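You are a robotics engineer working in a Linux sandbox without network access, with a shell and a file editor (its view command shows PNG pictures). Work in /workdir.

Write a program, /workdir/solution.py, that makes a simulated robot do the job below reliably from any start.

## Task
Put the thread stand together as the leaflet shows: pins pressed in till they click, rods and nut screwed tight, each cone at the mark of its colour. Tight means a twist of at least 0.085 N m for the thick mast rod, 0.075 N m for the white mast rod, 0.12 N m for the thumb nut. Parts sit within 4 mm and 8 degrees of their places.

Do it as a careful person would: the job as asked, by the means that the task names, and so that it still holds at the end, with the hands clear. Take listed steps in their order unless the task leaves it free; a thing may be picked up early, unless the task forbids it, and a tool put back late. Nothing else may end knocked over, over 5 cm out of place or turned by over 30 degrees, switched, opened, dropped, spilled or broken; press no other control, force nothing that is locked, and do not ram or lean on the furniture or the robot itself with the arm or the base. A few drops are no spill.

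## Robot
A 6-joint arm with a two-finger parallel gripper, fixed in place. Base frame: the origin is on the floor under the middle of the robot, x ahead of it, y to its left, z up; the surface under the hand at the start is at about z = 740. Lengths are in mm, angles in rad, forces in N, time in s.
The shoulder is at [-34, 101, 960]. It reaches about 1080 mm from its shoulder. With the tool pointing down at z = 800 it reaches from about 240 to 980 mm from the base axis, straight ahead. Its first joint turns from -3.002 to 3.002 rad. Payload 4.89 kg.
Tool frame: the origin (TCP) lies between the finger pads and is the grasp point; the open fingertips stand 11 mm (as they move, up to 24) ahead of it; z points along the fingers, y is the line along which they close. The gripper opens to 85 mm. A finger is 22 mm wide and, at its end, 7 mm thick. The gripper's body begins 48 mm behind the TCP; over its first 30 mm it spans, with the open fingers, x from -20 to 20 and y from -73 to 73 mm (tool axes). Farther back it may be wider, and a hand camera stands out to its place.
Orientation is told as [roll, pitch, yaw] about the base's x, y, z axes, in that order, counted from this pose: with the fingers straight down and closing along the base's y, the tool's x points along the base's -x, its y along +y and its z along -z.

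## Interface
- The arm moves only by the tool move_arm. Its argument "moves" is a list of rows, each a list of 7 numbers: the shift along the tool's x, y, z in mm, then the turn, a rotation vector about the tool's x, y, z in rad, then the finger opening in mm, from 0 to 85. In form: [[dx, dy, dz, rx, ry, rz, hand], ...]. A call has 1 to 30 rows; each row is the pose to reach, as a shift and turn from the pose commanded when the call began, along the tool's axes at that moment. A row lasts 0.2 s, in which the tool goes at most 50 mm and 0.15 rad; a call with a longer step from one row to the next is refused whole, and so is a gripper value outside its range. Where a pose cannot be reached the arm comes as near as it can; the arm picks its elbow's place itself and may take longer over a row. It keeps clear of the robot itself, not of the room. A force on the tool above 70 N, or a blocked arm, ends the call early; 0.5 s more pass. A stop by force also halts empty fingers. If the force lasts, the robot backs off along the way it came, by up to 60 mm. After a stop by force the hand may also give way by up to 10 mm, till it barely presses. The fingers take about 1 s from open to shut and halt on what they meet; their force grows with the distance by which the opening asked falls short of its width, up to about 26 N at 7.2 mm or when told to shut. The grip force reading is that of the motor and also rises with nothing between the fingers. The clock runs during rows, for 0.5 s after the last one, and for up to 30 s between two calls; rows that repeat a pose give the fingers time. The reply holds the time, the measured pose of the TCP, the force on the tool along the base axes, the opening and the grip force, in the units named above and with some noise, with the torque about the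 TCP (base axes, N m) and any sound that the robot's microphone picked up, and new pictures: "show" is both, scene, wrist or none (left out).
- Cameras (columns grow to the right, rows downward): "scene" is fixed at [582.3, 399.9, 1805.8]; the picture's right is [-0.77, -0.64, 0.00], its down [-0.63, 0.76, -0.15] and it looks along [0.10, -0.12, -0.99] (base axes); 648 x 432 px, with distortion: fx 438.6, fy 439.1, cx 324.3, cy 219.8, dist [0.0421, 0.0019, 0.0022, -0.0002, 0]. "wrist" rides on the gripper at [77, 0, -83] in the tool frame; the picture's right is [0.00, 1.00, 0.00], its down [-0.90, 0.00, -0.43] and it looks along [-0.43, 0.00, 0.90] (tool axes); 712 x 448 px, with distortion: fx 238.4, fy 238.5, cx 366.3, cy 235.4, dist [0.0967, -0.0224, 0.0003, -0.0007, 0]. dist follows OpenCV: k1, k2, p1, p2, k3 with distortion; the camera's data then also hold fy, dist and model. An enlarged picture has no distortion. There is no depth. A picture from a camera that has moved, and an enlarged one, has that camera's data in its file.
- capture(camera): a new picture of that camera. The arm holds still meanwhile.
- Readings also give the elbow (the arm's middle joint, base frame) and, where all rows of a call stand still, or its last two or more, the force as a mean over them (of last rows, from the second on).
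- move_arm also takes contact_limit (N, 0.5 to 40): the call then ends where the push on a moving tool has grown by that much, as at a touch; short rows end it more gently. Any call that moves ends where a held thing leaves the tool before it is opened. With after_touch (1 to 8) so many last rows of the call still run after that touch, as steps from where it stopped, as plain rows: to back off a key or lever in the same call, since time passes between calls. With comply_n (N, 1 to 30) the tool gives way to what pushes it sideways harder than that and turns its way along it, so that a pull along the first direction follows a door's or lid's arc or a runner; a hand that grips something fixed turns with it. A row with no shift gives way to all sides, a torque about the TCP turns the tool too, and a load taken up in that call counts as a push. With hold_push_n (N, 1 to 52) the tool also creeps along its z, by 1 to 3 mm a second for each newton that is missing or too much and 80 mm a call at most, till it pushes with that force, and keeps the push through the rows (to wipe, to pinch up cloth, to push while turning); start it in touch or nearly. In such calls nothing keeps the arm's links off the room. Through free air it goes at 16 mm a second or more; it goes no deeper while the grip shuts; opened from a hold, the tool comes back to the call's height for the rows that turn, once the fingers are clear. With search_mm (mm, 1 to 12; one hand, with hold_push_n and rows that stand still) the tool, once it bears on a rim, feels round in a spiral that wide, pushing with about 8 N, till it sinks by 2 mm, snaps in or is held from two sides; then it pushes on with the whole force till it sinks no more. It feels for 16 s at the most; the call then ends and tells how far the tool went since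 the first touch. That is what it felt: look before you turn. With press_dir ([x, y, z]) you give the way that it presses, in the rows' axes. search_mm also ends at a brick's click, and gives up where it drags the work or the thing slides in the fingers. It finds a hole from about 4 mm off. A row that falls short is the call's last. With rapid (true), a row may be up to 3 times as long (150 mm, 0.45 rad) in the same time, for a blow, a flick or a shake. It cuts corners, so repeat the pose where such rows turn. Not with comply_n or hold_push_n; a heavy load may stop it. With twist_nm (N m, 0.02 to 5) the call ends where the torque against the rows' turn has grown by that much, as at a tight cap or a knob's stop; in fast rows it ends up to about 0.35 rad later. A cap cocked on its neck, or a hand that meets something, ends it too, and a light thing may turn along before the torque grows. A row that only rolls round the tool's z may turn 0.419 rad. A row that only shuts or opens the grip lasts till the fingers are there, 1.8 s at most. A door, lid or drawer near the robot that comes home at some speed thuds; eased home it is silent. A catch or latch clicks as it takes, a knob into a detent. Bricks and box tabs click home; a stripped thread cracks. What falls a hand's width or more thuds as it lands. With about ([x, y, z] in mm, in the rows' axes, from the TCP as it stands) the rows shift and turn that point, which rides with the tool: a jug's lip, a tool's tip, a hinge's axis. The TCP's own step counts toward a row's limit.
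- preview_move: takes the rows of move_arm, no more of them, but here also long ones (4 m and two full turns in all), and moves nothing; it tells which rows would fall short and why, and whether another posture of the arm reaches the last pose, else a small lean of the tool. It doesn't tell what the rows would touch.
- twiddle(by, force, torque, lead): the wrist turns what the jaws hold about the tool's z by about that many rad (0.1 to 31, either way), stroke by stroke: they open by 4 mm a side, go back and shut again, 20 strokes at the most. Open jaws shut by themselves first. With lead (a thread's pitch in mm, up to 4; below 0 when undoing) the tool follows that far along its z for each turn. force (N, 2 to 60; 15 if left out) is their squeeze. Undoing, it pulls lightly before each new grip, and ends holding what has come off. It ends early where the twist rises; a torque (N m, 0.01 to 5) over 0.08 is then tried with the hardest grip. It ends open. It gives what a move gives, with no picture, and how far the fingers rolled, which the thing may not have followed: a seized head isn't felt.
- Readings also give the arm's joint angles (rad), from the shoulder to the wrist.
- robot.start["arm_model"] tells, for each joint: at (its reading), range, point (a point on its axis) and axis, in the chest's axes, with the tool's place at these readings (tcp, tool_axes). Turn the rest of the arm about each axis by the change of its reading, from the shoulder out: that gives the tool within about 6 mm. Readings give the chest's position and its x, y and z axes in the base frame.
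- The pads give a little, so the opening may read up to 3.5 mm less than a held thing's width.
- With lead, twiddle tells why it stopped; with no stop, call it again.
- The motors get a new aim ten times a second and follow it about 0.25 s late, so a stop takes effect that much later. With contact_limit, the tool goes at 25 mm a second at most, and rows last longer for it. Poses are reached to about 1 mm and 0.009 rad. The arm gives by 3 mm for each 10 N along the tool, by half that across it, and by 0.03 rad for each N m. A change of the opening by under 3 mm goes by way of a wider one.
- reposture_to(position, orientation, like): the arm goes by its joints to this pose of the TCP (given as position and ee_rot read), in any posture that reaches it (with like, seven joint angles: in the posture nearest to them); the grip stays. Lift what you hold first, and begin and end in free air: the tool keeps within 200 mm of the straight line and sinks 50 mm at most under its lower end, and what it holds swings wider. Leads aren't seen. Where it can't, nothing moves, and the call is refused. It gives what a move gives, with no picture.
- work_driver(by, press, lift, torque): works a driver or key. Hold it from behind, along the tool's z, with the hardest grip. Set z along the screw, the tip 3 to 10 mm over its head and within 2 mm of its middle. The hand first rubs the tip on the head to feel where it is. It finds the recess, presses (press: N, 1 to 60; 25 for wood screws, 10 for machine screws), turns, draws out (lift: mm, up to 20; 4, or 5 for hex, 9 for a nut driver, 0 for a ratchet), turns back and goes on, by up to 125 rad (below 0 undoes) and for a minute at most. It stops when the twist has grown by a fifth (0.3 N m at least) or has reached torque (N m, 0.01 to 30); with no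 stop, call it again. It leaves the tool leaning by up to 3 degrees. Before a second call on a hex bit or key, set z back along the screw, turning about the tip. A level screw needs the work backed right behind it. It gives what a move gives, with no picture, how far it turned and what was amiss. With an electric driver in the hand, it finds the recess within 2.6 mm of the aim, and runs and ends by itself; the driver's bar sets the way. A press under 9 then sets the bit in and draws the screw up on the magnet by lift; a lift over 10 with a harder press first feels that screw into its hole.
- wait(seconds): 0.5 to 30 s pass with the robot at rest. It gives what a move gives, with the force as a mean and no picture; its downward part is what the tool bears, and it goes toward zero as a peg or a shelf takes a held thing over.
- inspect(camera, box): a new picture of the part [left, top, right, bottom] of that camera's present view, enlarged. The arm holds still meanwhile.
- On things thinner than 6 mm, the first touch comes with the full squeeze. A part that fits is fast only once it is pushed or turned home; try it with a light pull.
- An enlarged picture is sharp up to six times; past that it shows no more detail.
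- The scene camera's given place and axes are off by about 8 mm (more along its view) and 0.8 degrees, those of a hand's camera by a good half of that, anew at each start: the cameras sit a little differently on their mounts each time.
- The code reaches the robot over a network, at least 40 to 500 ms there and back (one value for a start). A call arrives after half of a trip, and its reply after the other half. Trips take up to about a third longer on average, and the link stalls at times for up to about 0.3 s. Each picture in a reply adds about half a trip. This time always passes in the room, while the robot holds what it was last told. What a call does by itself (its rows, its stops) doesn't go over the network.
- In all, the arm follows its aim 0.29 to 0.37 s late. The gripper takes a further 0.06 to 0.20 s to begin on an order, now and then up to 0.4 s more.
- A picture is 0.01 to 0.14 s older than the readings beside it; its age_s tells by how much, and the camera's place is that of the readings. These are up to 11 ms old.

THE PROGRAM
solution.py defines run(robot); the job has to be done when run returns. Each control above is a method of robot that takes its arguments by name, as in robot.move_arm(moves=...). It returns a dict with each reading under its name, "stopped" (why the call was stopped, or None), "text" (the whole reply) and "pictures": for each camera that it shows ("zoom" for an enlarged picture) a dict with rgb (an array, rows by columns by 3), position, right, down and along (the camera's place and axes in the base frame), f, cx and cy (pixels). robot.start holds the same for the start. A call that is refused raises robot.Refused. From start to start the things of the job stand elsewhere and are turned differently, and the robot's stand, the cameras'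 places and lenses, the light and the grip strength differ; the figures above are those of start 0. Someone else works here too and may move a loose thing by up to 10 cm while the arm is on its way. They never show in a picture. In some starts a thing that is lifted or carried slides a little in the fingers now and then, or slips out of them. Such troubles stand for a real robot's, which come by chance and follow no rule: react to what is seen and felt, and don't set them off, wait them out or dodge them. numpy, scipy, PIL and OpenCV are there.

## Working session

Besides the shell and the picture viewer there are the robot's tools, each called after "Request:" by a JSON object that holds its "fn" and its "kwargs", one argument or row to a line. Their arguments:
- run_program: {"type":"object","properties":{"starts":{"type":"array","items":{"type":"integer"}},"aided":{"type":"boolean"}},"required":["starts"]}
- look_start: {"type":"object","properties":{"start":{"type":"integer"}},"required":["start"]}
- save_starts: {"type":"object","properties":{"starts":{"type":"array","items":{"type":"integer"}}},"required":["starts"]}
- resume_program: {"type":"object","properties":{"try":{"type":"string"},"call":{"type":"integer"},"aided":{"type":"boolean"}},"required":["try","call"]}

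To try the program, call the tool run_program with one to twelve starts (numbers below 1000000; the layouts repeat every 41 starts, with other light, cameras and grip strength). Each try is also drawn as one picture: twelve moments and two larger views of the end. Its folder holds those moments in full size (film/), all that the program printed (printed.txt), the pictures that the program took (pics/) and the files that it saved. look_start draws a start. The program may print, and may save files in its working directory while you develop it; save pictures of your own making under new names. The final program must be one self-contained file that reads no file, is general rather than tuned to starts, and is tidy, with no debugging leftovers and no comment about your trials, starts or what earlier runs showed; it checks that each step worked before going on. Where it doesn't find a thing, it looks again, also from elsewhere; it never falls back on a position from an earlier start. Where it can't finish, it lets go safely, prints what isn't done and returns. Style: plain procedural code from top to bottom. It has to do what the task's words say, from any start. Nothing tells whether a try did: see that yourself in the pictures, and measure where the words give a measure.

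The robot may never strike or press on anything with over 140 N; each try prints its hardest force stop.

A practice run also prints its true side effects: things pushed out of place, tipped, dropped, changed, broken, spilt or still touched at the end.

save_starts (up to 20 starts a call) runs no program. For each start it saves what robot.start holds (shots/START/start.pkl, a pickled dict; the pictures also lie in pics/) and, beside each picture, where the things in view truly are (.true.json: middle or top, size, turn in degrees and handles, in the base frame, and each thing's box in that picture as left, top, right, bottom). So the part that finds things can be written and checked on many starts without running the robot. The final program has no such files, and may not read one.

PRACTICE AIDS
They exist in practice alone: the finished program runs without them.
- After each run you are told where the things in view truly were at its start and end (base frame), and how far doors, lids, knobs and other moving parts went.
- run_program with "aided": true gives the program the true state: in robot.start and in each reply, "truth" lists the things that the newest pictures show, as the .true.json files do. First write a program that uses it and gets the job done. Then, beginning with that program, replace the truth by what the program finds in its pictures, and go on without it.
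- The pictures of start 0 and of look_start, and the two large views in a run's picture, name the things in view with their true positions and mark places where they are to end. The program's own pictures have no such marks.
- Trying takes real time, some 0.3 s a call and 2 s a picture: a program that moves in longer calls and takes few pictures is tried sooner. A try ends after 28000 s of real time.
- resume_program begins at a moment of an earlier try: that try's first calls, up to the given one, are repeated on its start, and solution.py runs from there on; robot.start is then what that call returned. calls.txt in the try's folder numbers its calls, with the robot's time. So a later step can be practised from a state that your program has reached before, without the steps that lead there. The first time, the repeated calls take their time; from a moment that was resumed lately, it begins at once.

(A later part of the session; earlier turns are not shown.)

```bash
cd /workdir && ls && wc -l src/*.py && cat src/10_head.py src/20_arm.py src/25_shape.py src/30_camera.py
```

```text
__pycache__
build.sh
dev
mont.py
pic.py
pics
runs
shots
solution.py
src
start0
summ.py
tmp
tr.sh
   14 src/10_head.py
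  169 src/20_arm.py
   31 src/25_shape.py
  143 src/30_camera.py
  245 src/35_things.py
   33 src/40_calibrate.py
  217 src/45_find.py
  132 src/50_clear.py
  161 src/55_look.py
  115 src/60_pick.py
  244 src/70_fit.py
   52 src/90_main.py
 1556 total
"""Assemble the thread stand: thick rod, pins, holders, cones, white rod, guide ring, thumb nut.

Lengths are in mm and angles in rad. A hand pose is [x, y, z, yaw, tilt]: the fingers always
close along a level line, and a positive tilt points them away from the hand camera.
"""
from copy import copy
from types import SimpleNamespace

import cv2
import numpy as np
from scipy import ndimage
from scipy.optimize import least_squares
from scipy.spatial.transform import Rotation

# ---------------------------------------------------------------- arm

SHOULDER = np.array([60.0, 0.0, 960.0])
UPPER_ARM, FOREARM, WRIST_SIDE, WRIST_LINK, WRIST_TO_TCP = 425.0, 392.0, 134.0, 100.0, 242.0
ROBOT_POLE = np.array([-80.0, -167.0, 960.0])
TOOL_DOWN = np.diag([-1.0, 1.0, -1.0])
UP = np.array([0.0, 0.0, 1.0])


class Trouble(Exception):
    """A step did not work out; the message says what was seen or felt."""


def wrap(angle, period=2 * np.pi):
    return (angle + period / 2) % period - period / 2


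def heading(angle):
    return np.array([np.cos(angle), np.sin(angle), 0.0])


def bearing(vector):
    return np.arctan2(vector[1], vector[0])


def tool_axes(pose):
    c, s, ct, st = np.cos(pose[3]), np.sin(pose[3]), np.cos(pose[4]), np.sin(pose[4])
    return np.array([[-c * ct, -s, c * st], [-s * ct, c, s * st], [-st, 0.0, -ct]])


def arm_links(pose):
    """Elbow, wrist joints and last joint angle for a pose, or None if it is out of reach."""
    axes = tool_axes(pose)
    wrist = pose[:3] - WRIST_TO_TCP * axes[:, 2]
    radius = np.hypot(*(wrist - SHOULDER)[:2])
    if radius < WRIST_SIDE + 60:
        return None
    swing = bearing(wrist - SHOULDER) - np.arcsin(WRIST_SIDE / radius)
    ahead, side = heading(swing), heading(swing + np.pi / 2)
    link = np.cross(side, axes[:, 2])
    if np.linalg.norm(link) < 0.35:
        return None
    link /= np.linalg.norm(link)
    corner = wrist + WRIST_LINK * link
    out, rise = (corner - SHOULDER) @ ahead, corner[2] - SHOULDER[2]
    span = np.hypot(out, rise)
    if not 150 < span < UPPER_ARM + FOREARM - 1.5:
        return None
    lift = np.arctan2(rise, out) + np.arccos(
        (span ** 2 + UPPER_ARM ** 2 - FOREARM ** 2) / (2 * span * UPPER_ARM))
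    roll = np.arctan2(np.cross(link, axes[:, 0]) @ axes[:, 2], link @ axes[:, 0])
    roll = swing - pose[3] + wrap(roll - swing + pose[3])
    if abs(roll) > 2.98 or not -2.3 < swing < 2.0:
        return None
    elbow_out = UPPER_ARM * np.cos(lift)
    pole_out, pole_side = (ROBOT_POLE - SHOULDER) @ ahead, (ROBOT_POLE - SHOULDER) @ side
    if (np.hypot(max(elbow_out - pole_out, pole_out - out, 0), pole_side) < 88
            or np.hypot(elbow_out - pole_out, max(33 - pole_side, pole_side - WRIST_SIDE, 0)) < 120):
        return None
    elbow = SHOULDER + elbow_out * ahead + UPPER_ARM * np.sin(lift) * UP
    return SimpleNamespace(elbow=elbow, forearm_end=corner - WRIST_SIDE * side, corner=corner,
                           wrist=wrist, roll=roll, stretch=span)


def natural_yaw(point):
    """The yaw with the last joint in the middle of its range: the camera is on the robot's side."""
    offset = np.asarray(point)[:2] - SHOULDER[:2]
    return bearing(offset) - np.arcsin(min(1.0, WRIST_SIDE / np.hypot(*offset)))


def hand_pose(point, yaw, tilt=0.0):
    middle = natural_yaw(point)
    return np.array([*point, middle + wrap(yaw - middle), tilt])


def note_reply(job, reply):
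    job.reply = reply
    job.tcp = np.array(reply["position"], float)
    job.axes = Rotation.from_euler("xyz", reply["ee_rot"]).as_matrix() @ TOOL_DOWN
    job.width = reply["gripper_width"]
    job.sounds += " ".join(line for line in reply["text"].split("\n") if line.startswith("heard"))
    if job.held:
        job.held.foot, job.held.axes = job.tcp + job.axes @ job.grip_foot, job.axes @ job.grip_axes


def note_grip(job):
    """Note where the held thing sits in the hand; the fingers centre it."""
    job.grip_foot, job.grip_axes = (job.held.foot - job.tcp) @ job.axes, job.axes.T @ job.held.axes
    job.grip_foot[1] = 0.0
    axis = job.grip_axes[:, 2]
    job.grip_axes = Rotation.from_rotvec(np.cross(axis, axis * [1, 0, 1])).as_matrix() @ job.grip_axes


def adopt_measured_pose(job):
    """Take the measured pose as the commanded one, after a call that chose its own end."""
    job.aim, job.aim_axes, job.trust = job.tcp.copy(), job.axes.copy(), 1
    swing, roll = job.reply["joint angles"][0], job.reply["joint angles"][6]
    yaw = bearing(job.axes[:, 1]) - np.pi / 2
    tilt = np.arctan2(job.axes[:, 2] @ heading(yaw), -job.axes[2, 2])
    job.pose = np.array([*job.tcp, swing - roll + wrap(yaw - swing + roll), tilt])


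def send_rows(job, poses, **options):
    """One call through these poses. Returns why it ended early, or None."""
    rows = [[*(job.aim_axes.T @ (pose[:3] - job.aim)),
             *Rotation.from_matrix(job.aim_axes.T @ tool_axes(pose)).as_rotvec(), job.opening]
            for pose in poses]
    first = job.pose
    note_reply(job, job.robot.move_arm(moves=np.round(rows, 4).tolist(), **options))
    stop = job.reply["stopped"]
    if not stop and "out of reach" in job.reply["text"]:
        stop = "out of reach"
    if job.held and job.width < job.grip_width / 2:
        adopt_measured_pose(job)
        lost, job.held = job.held, None
        lost.place = "unseen"
        raise Trouble(f"the {lost.name} slipped out of the fingers")
    if stop and "row's line" in stop and np.allclose(first[3:], poses[-1][3:], atol=0.02):
        way = poses[-1][:3] - first[:3]
        share = (job.tcp - first[:3]) @ way / max(way @ way, 1e-9)
        job.pose, job.trust = np.array([*(first[:3] + share * way), *poses[-1][3:]]), 3
    elif stop:
        adopt_measured_pose(job)
        return stop
    else:
        job.pose = np.array(poses[-1], float)
    job.aim, job.aim_axes = job.pose[:3].copy(), tool_axes(job.pose)
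    if not stop and np.linalg.norm(job.reply["wrist_force"]) < 2.5:
        job.trust = min(job.trust + 1, 12)
        slip = Rotation.from_matrix(job.axes @ job.aim_axes.T).as_rotvec()
        job.aim += (job.tcp - job.aim) / job.trust
        job.aim_axes = Rotation.from_rotvec(slip / job.trust).as_matrix() @ job.aim_axes
    return stop


def move(job, *waypoints, step=45.0, turn=0.13, settle=1, **options):
    """Go through the waypoints in straight lines, easing in and out of fast moves."""
    corners = np.array([job.pose, *waypoints], float)
    legs = np.diff(corners, axis=0)
    rows = np.maximum(np.linalg.norm(legs[:, :3], axis=1) / step, np.linalg.norm(legs[:, 3:], axis=1) / turn)
    marks = np.concatenate([[0.0], np.cumsum(rows + 1e-6)])
    count = max(1, int(np.ceil(marks[-1] - 0.01)))
    poses = []
    for part in np.array_split(np.arange(count), -(-count // 24)):
        shares = np.ones(len(part))
        if step > 10 and len(part) > 1:
            shares = np.concatenate([[0.35, 0.65], shares[2:], [0.65, 0.35]])
        at = (part[0] + np.cumsum(shares)) * marks[-1] / count
        poses = list(np.stack([np.interp(at, marks, column) for column in corners.T], axis=1))
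        stop = send_rows(job, poses + [poses[-1]] * settle, **options)
        if stop:
            return stop
    return None


def shifted(pose, shift):
    return pose + np.array([*shift, 0.0, 0.0])


def set_fingers(job, opening):
    job.opening = float(np.clip(opening, 0.0, 85.0))
    note_reply(job, job.robot.move_arm(moves=[[0, 0, 0, 0, 0, 0, job.opening]]))


def mean_force(job, seconds=0.6):
    note_reply(job, job.robot.wait(seconds=seconds))
    return np.array(job.reply.get("mean force", job.reply["wrist_force"]), float)


def fingertip_lead(opening):
    """How far the fingertips stand ahead of the TCP."""
    return np.sqrt(57.5 ** 2 - (opening / 2 - 5.7) ** 2) - 33.2


def hand_balls(opening):
    """Rows of x, y, z and radius, in tool axes, that cover the fingers, the gripper and the camera."""
    half, tip = opening / 2, fingertip_lead(opening)
    finger = [[x, half + y, tip - z, 0] for x in (-11, -4, 4, 11) for y in (0, 7.5) for z in (0, 9, 18, 27)]
    finger += [[x, half + y, tip - z, 7] for x in (-7, 7) for y, z in ((8, 37), (16, 45), (25, 51))]
    finger += [[x, y, z, 8] for x in (-12, 12) for y, z in ((half + 8, tip - 45), (half / 2 + 10, tip / 2 - 61))]
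    finger += [[x, y, z, 8] for x in (-6, 6) for y, z in ((half / 2 + 43, tip - 68), (58, tip - 88))]
    middle = [[0, 0, -76, 22], [0, 0, -105, 39], [0, 0, -140, 41], [0, 0, -180, 43], [0, 0, -215, 46],
              [50, 0, -112, 22], [82, 0, -98, 26]]
    return np.array(finger + [[x, -y, z, r] for x, y, z, r in finger] + middle, float)


def arm_balls(pose, balls):
    """The hand's balls and those of the arm's links in the base frame, or None if out of reach."""
    links = arm_links(pose)
    if links is None:
        return None
    side = links.corner - links.forearm_end
    chain = [(links.wrist, links.corner, 58, 3), (links.corner, links.forearm_end, 58, 3),
             (links.forearm_end, links.elbow, 52, 8), (links.elbow + side, SHOULDER + side, 66, 7),
             (links.elbow, links.elbow + side, 68, 2)]
    rows = [np.column_stack([np.linspace(start, end, count), np.full(count, radius)])
            for start, end, radius, count in chain]
    return np.vstack([np.column_stack([pose[:3] + balls[:, :3] @ tool_axes(pose).T, balls[:, 3]]), *rows])


# ---------------------------------------------------------------- cameras

WOOD_CHROMA = np.array([0.28, -0.37])


def make_view(picture, mount=np.zeros(6), whole=None, hand=None):
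    """A picture with its camera's pose, corrected by a shift and a turn in the camera's own axes.
    An enlarged picture is told its whole picture, and one from the hand where the fingers are."""
    axes = np.stack([picture["right"], picture["down"], picture["along"]], axis=1)
    return SimpleNamespace(
        rgb=picture["rgb"], given=picture, centre=picture["position"] + axes @ mount[:3],
        axes=axes @ Rotation.from_rotvec(mount[3:]).as_matrix(),
        focal=np.array([picture["f"], picture.get("fy", picture["f"])]),
        middle=np.array([picture["cx"], picture["cy"]]) - 0.5, dist=picture.get("dist"),
        native_focal=(whole or picture)["f"], hand=hand, edges={}, tones=None, wood=None)


def project(view, points):
    """Pixel columns and rows of points; points behind or far beside the camera land far outside."""
    local = (np.asarray(points, float) - view.centre) @ view.axes
    depth = np.maximum(local[..., 2], 1e-3)
    x, y = local[..., 0] / depth, local[..., 1] / depth
    if view.dist is not None:
        k1, k2, p1, p2, k3 = view.dist
        r2 = np.minimum(x * x + y * y, 3.2)
        gain = 1 + r2 * (k1 + r2 * (k2 + r2 * k3))
        x, y = (x * gain + 2 * p1 * x * y + p2 * (r2 + 2 * x * x),
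                y * gain + 2 * p2 * x * y + p1 * (r2 + 2 * y * y))
    return np.clip(np.stack([x, y], axis=-1) * view.focal + view.middle, -2e4, 2e4)


def unproject(view, pixels, height):
    """Where the rays through these pixels meet the level plane at this height."""
    flat = (np.asarray(pixels, float).reshape(-1, 2) - view.middle) / view.focal
    if view.dist is not None:
        flat = cv2.undistortPoints(flat[:, None], np.eye(3), np.asarray(view.dist, float))[:, 0]
    rays = np.column_stack([flat, np.ones(len(flat))]) @ view.axes.T
    return view.centre + rays * ((height - view.centre[2]) / np.minimum(rays[:, 2], -1e-3))[:, None]


def sample(image, pixels):
    """Image values at pixel positions of any shape; zero outside the image."""
    flat = np.asarray(pixels, np.float32).reshape(-1, 2)
    padded = np.zeros((-(-len(flat) // 1024) * 1024, 2), np.float32)
    padded[:len(flat)] = flat
    values = cv2.remap(image, padded.reshape(-1, 1024, 2), None, cv2.INTER_LINEAR)
    return values.reshape(-1, *image.shape[2:])[:len(flat)].reshape(pixels.shape[:-1] + image.shape[2:])


def in_picture(view, pixels, border=2):
    rows, columns = view.rgb.shape[:2]
    return np.all((pixels >= border) & (pixels <= np.array([columns, rows]) - 1 - border), axis=-1)


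def level_grid(centre, half, cell):
    """Points of a square level grid; rows run along y and columns along x."""
    ticks = np.arange(-round(half / cell), round(half / cell) + 1) * cell
    x, y = np.meshgrid(centre[0] + ticks, centre[1] + ticks)
    return np.stack([x, y, np.full_like(x, centre[2])], axis=-1)


def log_colours(rgb):
    """Per pixel: log of red over green, log of blue over green, log of brightness."""
    linear = rgb.astype(np.float32) + 4.0
    logs = np.log(linear)
    return np.stack([logs[..., 0] - logs[..., 1], logs[..., 2] - logs[..., 1],
                     np.log(linear.mean(axis=-1))], axis=-1)


def wood_colour(rgb):
    """Log colour of the table top, as the most common colour near that of wood."""
    logs = log_colours(rgb[::3, ::3]).reshape(-1, 3)
    logs = logs[logs[:, 2] > np.percentile(logs[:, 2], 50)]
    chroma = WOOD_CHROMA
    for radius in (0.32, 0.22, 0.15, 0.1, 0.07, 0.07):
        near = np.linalg.norm(logs[:, :2] - chroma, axis=1) < radius
        if near.any():
            chroma = np.median(logs[near, :2], axis=0)
    return np.array([*chroma, np.median(logs[near if near.any() else slice(None), 2])], np.float32)


def box_around(view, points, margin):
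    """The picture box, of the picture's own shape and at most six times enlarged, that holds the points."""
    size = np.array(view.rgb.shape[1::-1], float)
    pixels = project(view, points)
    low, high = pixels.min(axis=0) - margin, pixels.max(axis=0) + margin
    extent = size * np.clip(((high - low) / size).max(), 1 / 6, 1.0)
    corner = np.clip((low + high - extent) / 2, 0, size - extent)
    return [int(round(value)) for value in (*corner, *(corner + extent))]


def hand_view(job, pose=None):
    """The hand camera's view, without a new picture, for the present or a planned pose."""
    tcp, axes = (job.tcp, job.axes) if pose is None else (pose[:3], tool_axes(pose))
    view = make_view(job.hand_picture, job.mount)
    turn = axes @ job.hand_picture_axes.T
    view.centre, view.axes = tcp + turn @ (view.centre - job.hand_picture_tcp), turn @ view.axes
    return view


def take_hand_picture(job, points=None, margin=12):
    """A picture from the hand camera, enlarged about the points if there are any."""
    if points is None:
        picture = job.robot.capture(camera="wrist")["pictures"]["wrist"]
    else:
        box = box_around(hand_view(job), points, margin)
        picture = job.robot.inspect(camera="wrist", box=box)["pictures"]["zoom"]
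    view = make_view(picture, job.mount, job.hand_picture, (job.tcp, job.axes, job.width))
    view.wood = job.hand_wood
    return view


def take_scene_mosaic(job, points, zoom=3):
    """One sharp picture of the scene round the points, joined from enlarged tiles."""
    whole = make_view(job.robot.start["pictures"]["scene"], job.scene_mount)
    size = np.array(whole.rgb.shape[1::-1])
    pixels = np.clip(project(whole, points), 0, size)
    low, high = np.floor(pixels.min(axis=0)).astype(int), np.ceil(pixels.max(axis=0)).astype(int)
    tile = size // zoom + 8
    counts = np.maximum(np.ceil((high - low - 8) / (tile - 8)), 1).astype(int)
    joined = dict(whole.given, f=whole.focal[0] * zoom, cx=(whole.given["cx"] - low[0]) * zoom,
                  cy=(whole.given["cy"] - low[1]) * zoom, dist=None)
    joined["fy"] = joined["f"]
    shape = tuple(int(n) for n in (high - low) * zoom)
    total, weight = np.zeros((shape[1], shape[0], 3), np.float32), np.zeros(shape[::-1], np.float32)
    for left in np.linspace(low[0], max(low[0], high[0] - tile[0]), counts[0]):
        for top in np.linspace(low[1], max(low[1], high[1] - tile[1]), counts[1]):
            corner = np.minimum([left, top], size - tile).astype(int)
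            box = [*corner.tolist(), *(corner + tile).tolist()]
            part = job.robot.inspect(camera="scene", box=box)["pictures"]["zoom"]
            scale = joined["f"] / part["f"]
            warp = np.array([[scale, 0, joined["cx"] - 0.5 - scale * (part["cx"] - 0.5)],
                             [0, scale, joined["cy"] - 0.5 - scale * (part["cy"] - 0.5)]])
            feather = np.minimum(ndimage.distance_transform_cdt(np.pad(np.ones(part["rgb"].shape[:2]), 1))[1:-1, 1:-1],
                                 20).astype(np.float32)
            total += cv2.warpAffine(part["rgb"] * feather[..., None], warp, shape)
            weight += cv2.warpAffine(feather, warp, shape)
    joined["rgb"] = np.round(total / np.maximum(weight, 1e-6)[..., None]).astype(np.uint8)
    view = make_view(joined, job.scene_mount, whole.given)
    view.wood, view.arm_pose = wood_colour(view.rgb), job.pose
    return view
```

```bash
cd /workdir && cat src/35_things.py src/40_calibrate.py
```

```text
# ---------------------------------------------------------------- things and their outlines

COLOURS = ("red", "green", "blue")
SOCKET_RADIUS, DOT_RADIUS, BASE_HEIGHT = 52.0, 84.0, 16.0
RACK_HOLES = [(-100.0, "pin"), (-55.0, "pin"), (-10.0, "pin"), (45.0, "thick rod"), (100.0, "white rod")]
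RACK_FLOOR = 5.0
TABLE_HEIGHT, WALL_GAP, LEAFLET_HEIGHT = 740.0, 22.0, 270.0
THIRDS = np.arange(3) * 2 * np.pi / 3


def make_shape(slices, rims, lines=(), bulk=(), stretch=0.0):
    """A turned shape. Slices are [bottom, top, bottom radius, top radius]; rims are level circles
    [x, y, height, radius]; lines are straight edges; bulk is further room that the thing takes."""
    return SimpleNamespace(slices=np.array(slices, float), rims=rims, lines=lines, stretch=stretch,
                           bulk=np.array([*slices, *bulk], float), height=max(row[1] for row in slices))


BASE_MARKS = [(*(distance * heading(angle))[:2], BASE_HEIGHT, radius) for angle in THIRDS
              for distance, radius in ((SOCKET_RADIUS, 12.3), (DOT_RADIUS, 5.0))]
RING_EYES = [(*(50.7 * heading(angle))[:2], 6, 4.1) for angle in np.arange(6) * np.pi / 3]
SHAPES = {
    "base": make_shape([[0, 14, 92, 92], [14, 16, 92, 90], [16, 28, 3, 3]], [(0, 0, 14, 92), *BASE_MARKS]),
    "rack": make_shape([[0, 20, 25, 25]], [], stretch=110.0, lines=[
        [(-125, side, 18), (125, side, 18)] for side in (-25, 25)] + [
        [(end, -25, 18), (end, 25, 18)] for end in (-125, 125)]),
    "pin": make_shape([[0, 67, 4, 4], [67, 70, 4, 2.5]], [(0, 0, 1.5, 4), (0, 0, 70, 2.5)]),
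    "thick rod": make_shape([[0, 84.6, 9, 9], [84.6, 97, 2.9, 2.9]],
                            [(0, 0, 0.6, 9), (0, 0, 85, 8.4), (0, 0, 97, 1.95)]),
    "white rod": make_shape([[0, 74.6, 8, 8], [74.6, 96, 2.9, 2.9]],
                            [(0, 0, 0.6, 8), (0, 0, 75, 7.4), (0, 0, 96, 1.95)]),
    "holder": make_shape([[0, 9, 15.8, 15.4], [9, 31, 15.4, 12.1], [31, 36, 12.1, 9.6]],
                         [(0, 0, 0.5, 15.65), (0, 0, 36, 9.45), (0, 0, 36, 5.9), (0, 0, 34.3, 4.35)]),
    "cone": make_shape([[0, 11, 26, 25.2], [11, 76, 25.2, 19.6], [76, 79, 19.6, 18], [79, 85, 12.2, 11.7]],
                       [(0, 0, 0.5, 26), (0, 0, 11.3, 25.2), (0, 0, 79, 18), (0, 0, 80, 12.2), (0, 0, 85, 11.6),
                        (0, 0, 85, 8.4)]),
    "ring": make_shape([[0, 12, 12.5, 12.5]],
                       [(0, 0, 12, 12.2), (0, 0, 12, 3.5), (0, 0, 6, 44.4), (0, 0, 6, 47), *RING_EYES],
                       lines=[[distance * heading(angle) + side * heading(angle + np.pi / 2) + 6 * UP
                               for distance in (15, 43)] for angle in THIRDS for side in (-1.1, 1.1)],
                       bulk=[[4, 8, 57, 57]]),
    "nut": make_shape([[0, 5, 10.5, 10.5], [5, 16, 13.3, 13.3]], [(0, 0, 5, 13.3), (0, 0, 15.5, 13), (0, 0, 16, 3.4)]),
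}


def turned(yaw):
    return Rotation.from_rotvec(yaw * UP).as_matrix()


class Thing:
    """A thing stands on its foot and points along the last of its axes.
    Its place is "unseen", "loose", "held", "seated" (on the stand) or "done"."""

    def __init__(self, kind, foot, axes=np.eye(3), colour=None, place="loose"):
        self.kind, self.colour, self.shape = kind, colour, SHAPES[kind]
        self.name = f"{colour} {kind}" if colour else kind
        self.foot, self.axes, self.place = np.array(foot, float), np.array(axes), place


def point_on(thing, height):
    return thing.foot + height * thing.axes[:, 2]


def middle_of(thing):
    return point_on(thing, thing.shape.height / 2)


def height_span(thing):
    """The heights of a thing's lowest and highest points."""
    centres = thing.foot[2] + thing.shape.bulk[:, :2] * thing.axes[2, 2]
    rises = thing.shape.bulk[:, 2:] * np.hypot(*thing.axes[:2, 2])
    return (centres - rises).min(), (centres + rises).max()


def gaps_to(thing, points, slices):
    """Distances from the points to these slices of a thing; below zero inside."""
    local = (points - thing.foot) @ thing.axes
    spread = np.hypot(np.maximum(np.abs(local[..., 0]) - thing.shape.stretch, 0), local[..., 1])
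    gaps = np.inf
    for bottom, top, bottom_radius, top_radius in slices:
        beside = spread - np.interp(local[..., 2], (bottom, top), (bottom_radius, top_radius))
        beyond = np.maximum(bottom - local[..., 2], local[..., 2] - top)
        gaps = np.minimum(gaps, np.hypot(np.maximum(beside, 0), np.maximum(beyond, 0))
                          + np.minimum(np.maximum(beside, beyond), 0))
    return gaps


def in_base_frame(thing, outline):
    return np.hstack([thing.foot + outline[:, :3] @ thing.axes.T, outline[:, 3:] @ thing.axes.T])


def circle_outline(rim, spacing):
    x, y, height, radius = rim
    angles = np.linspace(0, 2 * np.pi, int(np.clip(2 * np.pi * radius / spacing, 16, 72)), endpoint=False)
    c, s = np.cos(angles), np.sin(angles)
    return np.column_stack([x + radius * c, y + radius * s, np.full_like(c, height), -s, c, 0 * c])


def outline_of(thing, view, spacing=2.0, sides=True):
    """Rows of a point and a tangent, in the base frame, along the thing's edges as the camera sees them."""
    eye = (view.centre - thing.foot) @ thing.axes
    lines = list(thing.shape.lines)
    for bottom, top, bottom_radius, top_radius in thing.shape.slices:
        level = bottom_radius + (top_radius - bottom_radius) * (eye[2] - bottom) / (top - bottom)
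        if sides and not thing.shape.stretch and abs(level) < 0.95 * np.hypot(*eye[:2]):
            for side in (-1, 1):
                way = heading(bearing(eye) + side * np.arccos(level / np.hypot(*eye[:2])))
                lines.append([bottom_radius * way + bottom * UP, top_radius * way + top * UP])
    rows = [circle_outline(rim, spacing) for rim in thing.shape.rims]
    for start, end in np.array(lines, float).reshape(-1, 2, 3):
        seen = np.linalg.norm(np.cross(end - start, eye - start)) / np.linalg.norm(eye - start)
        count = int(np.clip(seen / spacing, 1, 40))
        points = start + np.outer((np.arange(count) + 0.5) / count, end - start)
        rows.append(np.hstack([points, np.tile((end - start) / np.linalg.norm(end - start), (count, 1))]))
    return in_base_frame(thing, np.vstack(rows))


def behind_hand(view, points):
    """Which of the points the fingers and their links hide from the hand camera."""
    tcp, axes, opening = view.hand
    sight = points - view.centre
    lengths = np.linalg.norm(sight, axis=1)[:, None]
    rays = view.centre + sight[:, None] * np.minimum(np.arange(60, 150, 1.5) / lengths, 1)[..., None]
    x, y, z = np.moveaxis((rays - tcp) @ axes, -1, 0)
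    out, back = np.abs(y) - opening / 2, fingertip_lead(opening) - z
    return (((np.abs(x) < 12) & (out > -0.5) & (out < 9) & (back > -1))
            | ((np.abs(x) < 10) & (out > 0) & (out < 15) & (back > 18))
            | ((np.abs(x) < 18) & (out > np.minimum(-0.5, (44 - back) * opening / 85)) & (back > 36)
               & (out < 1.1 * back - 29) & (np.abs(y) < 74))
            | ((np.abs(x) < 22) & (np.abs(y) < 70) & (z < -52))).any(axis=1)


def visible_part(outline, view, things):
    """The outline's rows that are in the picture and hidden neither by the things nor by the hand."""
    outline = outline[in_picture(view, project(view, outline[:, :3]), 4)]
    sight = view.centre - outline[:, :3]
    sight /= np.linalg.norm(sight, axis=1)[:, None]
    rays = outline[:, None, :3] + sight[:, None] * np.geomspace(1.5, 200, 56)[:, None]
    hidden = behind_hand(view, outline[:, :3]) if view.hand else np.zeros(len(outline), bool)
    for thing in things:
        if len(outline) and np.linalg.norm(thing.foot - outline[0, :3]) < 350:
            hidden |= (gaps_to(thing, rays, thing.shape.slices) < -0.35).any(axis=1)
    return outline[~hidden]


def edge_map(view, blur):
    """Per pixel, the colour gradients' structure tensor, scaled so that a faint edge gives about one."""
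    if blur not in view.edges:
        mix = np.float32([[1.3, -1.3, 0], [0, -1.3, 1.3], [1 / 3, 1 / 3, 1 / 3]])
        tones = cv2.GaussianBlur(view.rgb.astype(np.float32) @ mix.T, (0, 0), blur)
        faint = (cv2.GaussianBlur(tones[..., 2], (0, 0), 5 * blur)[..., None] + 12) * np.float32(0.014 / blur)
        across, down = (cv2.Sobel(tones, cv2.CV_32F, *order, scale=0.125) / faint for order in ((1, 0), (0, 1)))
        view.edges[blur] = np.stack([(a * b).sum(axis=-1) for a, b in
                                     ((across, across), (across, down), (down, down))], axis=-1)
    return view.edges[blur]


def edge_strength(edges, pixels, normals):
    """How much the colour changes along the normals at these pixels, less its change across them."""
    xx, xy, yy = np.moveaxis(sample(edges, pixels), -1, 0)
    nx, ny = normals[..., 0], normals[..., 1]
    along = xx * nx * nx + 2 * xy * nx * ny + yy * ny * ny
    return np.sqrt(np.maximum(along - 2 * (xx + yy - along), 0))


def displaced(outline, pivot, motion):
    turn = Rotation.from_rotvec(motion[3:]).as_matrix()
    return np.hstack([pivot + (outline[:, :3] - pivot) @ turn.T + motion[:3], outline[:, 3:] @ turn.T])


def outline_in_picture(view, outline):
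    pixels = project(view, outline[:, :3])
    tangents = project(view, outline[:, :3] + 0.2 * outline[:, 3:]) - pixels
    return pixels, tangents[:, ::-1] * [1, -1] / (np.linalg.norm(tangents, axis=1)[:, None] + 1e-9)


def fit_outline(view, outline, pivot, freedoms):
    """Move an outline onto the picture's edges. Each freedom is a shift and a turn about the pivot, as
    large as it may be. Returns the motion found and the share of the outline that lies on an edge."""
    if len(outline) < 10:
        return np.zeros(6), 0.0
    freedoms = np.array(freedoms, float)
    pixel = np.median(np.linalg.norm(outline[:, :3] - view.centre, axis=1)) / view.focal[0]
    grain = float(np.clip(np.round(view.focal[0] / view.native_focal * 0.3, 1), 0.8, 1.6))
    few = outline[::-(-len(outline) // 120)]
    sweeps = freedoms[:2, None, :3] + np.cross(freedoms[:2, None, 3:], few[:, :3] - pivot)
    reach = np.linalg.norm(sweeps, axis=2).max(axis=1)
    coarse = max(grain, 0.5 * np.round(max(0.5, reach.max() / 40) / pixel / 0.5))
    steps = [np.linspace(-1, 1, 2 * int(np.ceil(size / (coarse * pixel))) + 1) for size in reach]
    trials = np.stack(np.meshgrid(*steps), axis=-1).reshape(-1, 2)
    pixels = project(view, few[:, :3] + np.tensordot(trials, sweeps, 1))
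    strength = edge_strength(edge_map(view, coarse), pixels, outline_in_picture(view, few)[1])
    amounts = np.zeros(len(freedoms))
    amounts[:2] = trials[np.argmax((strength / (strength + 1.5)).mean(axis=1) - 0.02 * (trials ** 2).sum(axis=1))]
    tolerance = max(0.45 / pixel, grain)
    for span in (4.0, 2.5, 1.5, 1.5):
        pixels, normals = outline_in_picture(view, displaced(outline, pivot, amounts @ freedoms))
        offsets = np.linspace(-span, span, 25) * tolerance
        strength = edge_strength(edge_map(view, grain), pixels[:, None] + offsets[:, None] * normals[:, None],
                                 normals[:, None])
        left, middle, right = strength[:, :-2], strength[:, 1:-1], strength[:, 2:]
        merit = middle / (middle + 1.5) * ((middle > left) & (middle >= right))
        best = np.argmax(merit * np.exp(-(offsets[1:-1] / span / tolerance) ** 2), axis=1)
        left, middle, right, merit = (a[np.arange(len(best)), best] for a in (left, middle, right, merit))
        found = offsets[best + 1] + (offsets[1] - offsets[0]) * np.clip(
            (right - left) / (4 * middle - 2 * left - 2 * right + 1e-9), -0.5, 0.5)
        for _ in range(3):
            def misses(values):
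                moved = project(view, displaced(outline, pivot, values @ freedoms)[:, :3])
                return (np.sum((moved - pixels) * normals, axis=1) - found) / tolerance
            miss = misses(amounts)
            slopes = np.column_stack([(misses(amounts + 1e-3 * unit) - miss) / 1e-3 for unit in np.eye(len(amounts))])
            weights = merit / (1 + (1.2 * miss / span) ** 2)
            amounts -= np.linalg.solve(slopes.T @ (weights[:, None] * slopes) + 2 * np.eye(len(amounts)),
                                       slopes.T @ (weights * miss) + 2 * amounts)
    return amounts @ freedoms, float(np.mean((np.abs(misses(amounts)) < 1) * np.clip(merit / 0.5, 0, 1)))


def shift_by(vector):
    return [*vector, 0, 0, 0]


def turn_by(vector):
    return [0, 0, 0, *vector]


def level_freedoms(reach, turn=0.0):
    return [shift_by((reach, 0, 0)), shift_by((0, reach, 0)), turn_by(turn * UP)]


def lean_freedoms(angle):
    return [turn_by((angle, 0, 0)), turn_by((0, angle, 0))]


def fit_things(view, things, freedoms, others=(), pivot=None, **detail):
    """Move things as one body onto their edges in the picture. Returns the share of edges found."""
    pivot = things[0].foot.copy() if pivot is None else pivot
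    outline = visible_part(np.vstack([outline_of(thing, view, **detail) for thing in things]),
                           view, [*things, *others])
    motion, quality = fit_outline(view, outline, pivot, freedoms)
    turn = Rotation.from_rotvec(motion[3:]).as_matrix()
    for thing in things:
        thing.foot, thing.axes = pivot + turn @ (thing.foot - pivot) + motion[:3], turn @ thing.axes
    return quality


def solve_mount(views, base):
    """The hand camera's error on its mount and the base's true place, from views of the base's marks.
    Returns the mount, and how far the marks then miss, in mm; the base is moved."""
    values = np.array([0, 0, 0, 0, 0, 0, *base.foot, bearing(base.axes[:, 0])])
    for reach in (25.0, 5.0):
        sightings = []
        for raw in views:
            view = make_view(raw.given, values[:6], {"f": raw.native_focal}, raw.hand)
            view.edges = raw.edges
            seen = Thing("base", values[6:9], turned(values[9]))
            for size in (reach, 5.0):
                fit_things(view, [seen], level_freedoms(size, 0.05) + [[0, 0, 12, 0, 0, 0]])
            for mark in BASE_MARKS:
                middle = seen.foot + seen.axes @ mark[:3]
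                outline = visible_part(in_base_frame(seen, circle_outline(mark, 1.0)), view, [])
                motion, quality = fit_outline(view, outline, middle, level_freedoms(3.0))
                if quality > 0.6 and len(outline) > 4 * mark[3]:
                    sightings.append((raw.given, mark[:3], project(view, middle + motion[:3])))
        if len(sightings) < 15:
            return values[:6], np.inf

        def misses(trial):
            rows = [trial[:6] / [60, 60, 60, 0.1, 0.1, 0.1]]
            for picture, mark, pixel in sightings:
                view, point = make_view(picture, trial[:6]), trial[6:9] + turned(trial[9]) @ mark
                rows.append((project(view, point) - pixel) / view.focal * np.linalg.norm(point - view.centre))
            return np.concatenate(rows)
        solution = least_squares(misses, values, loss="soft_l1", f_scale=0.15, x_scale="jac")
        values = solution.x
    base.foot, base.axes = values[6:9], turned(values[9])
    return values[:6], float(np.percentile(np.abs(solution.fun[6:]), 80))
```

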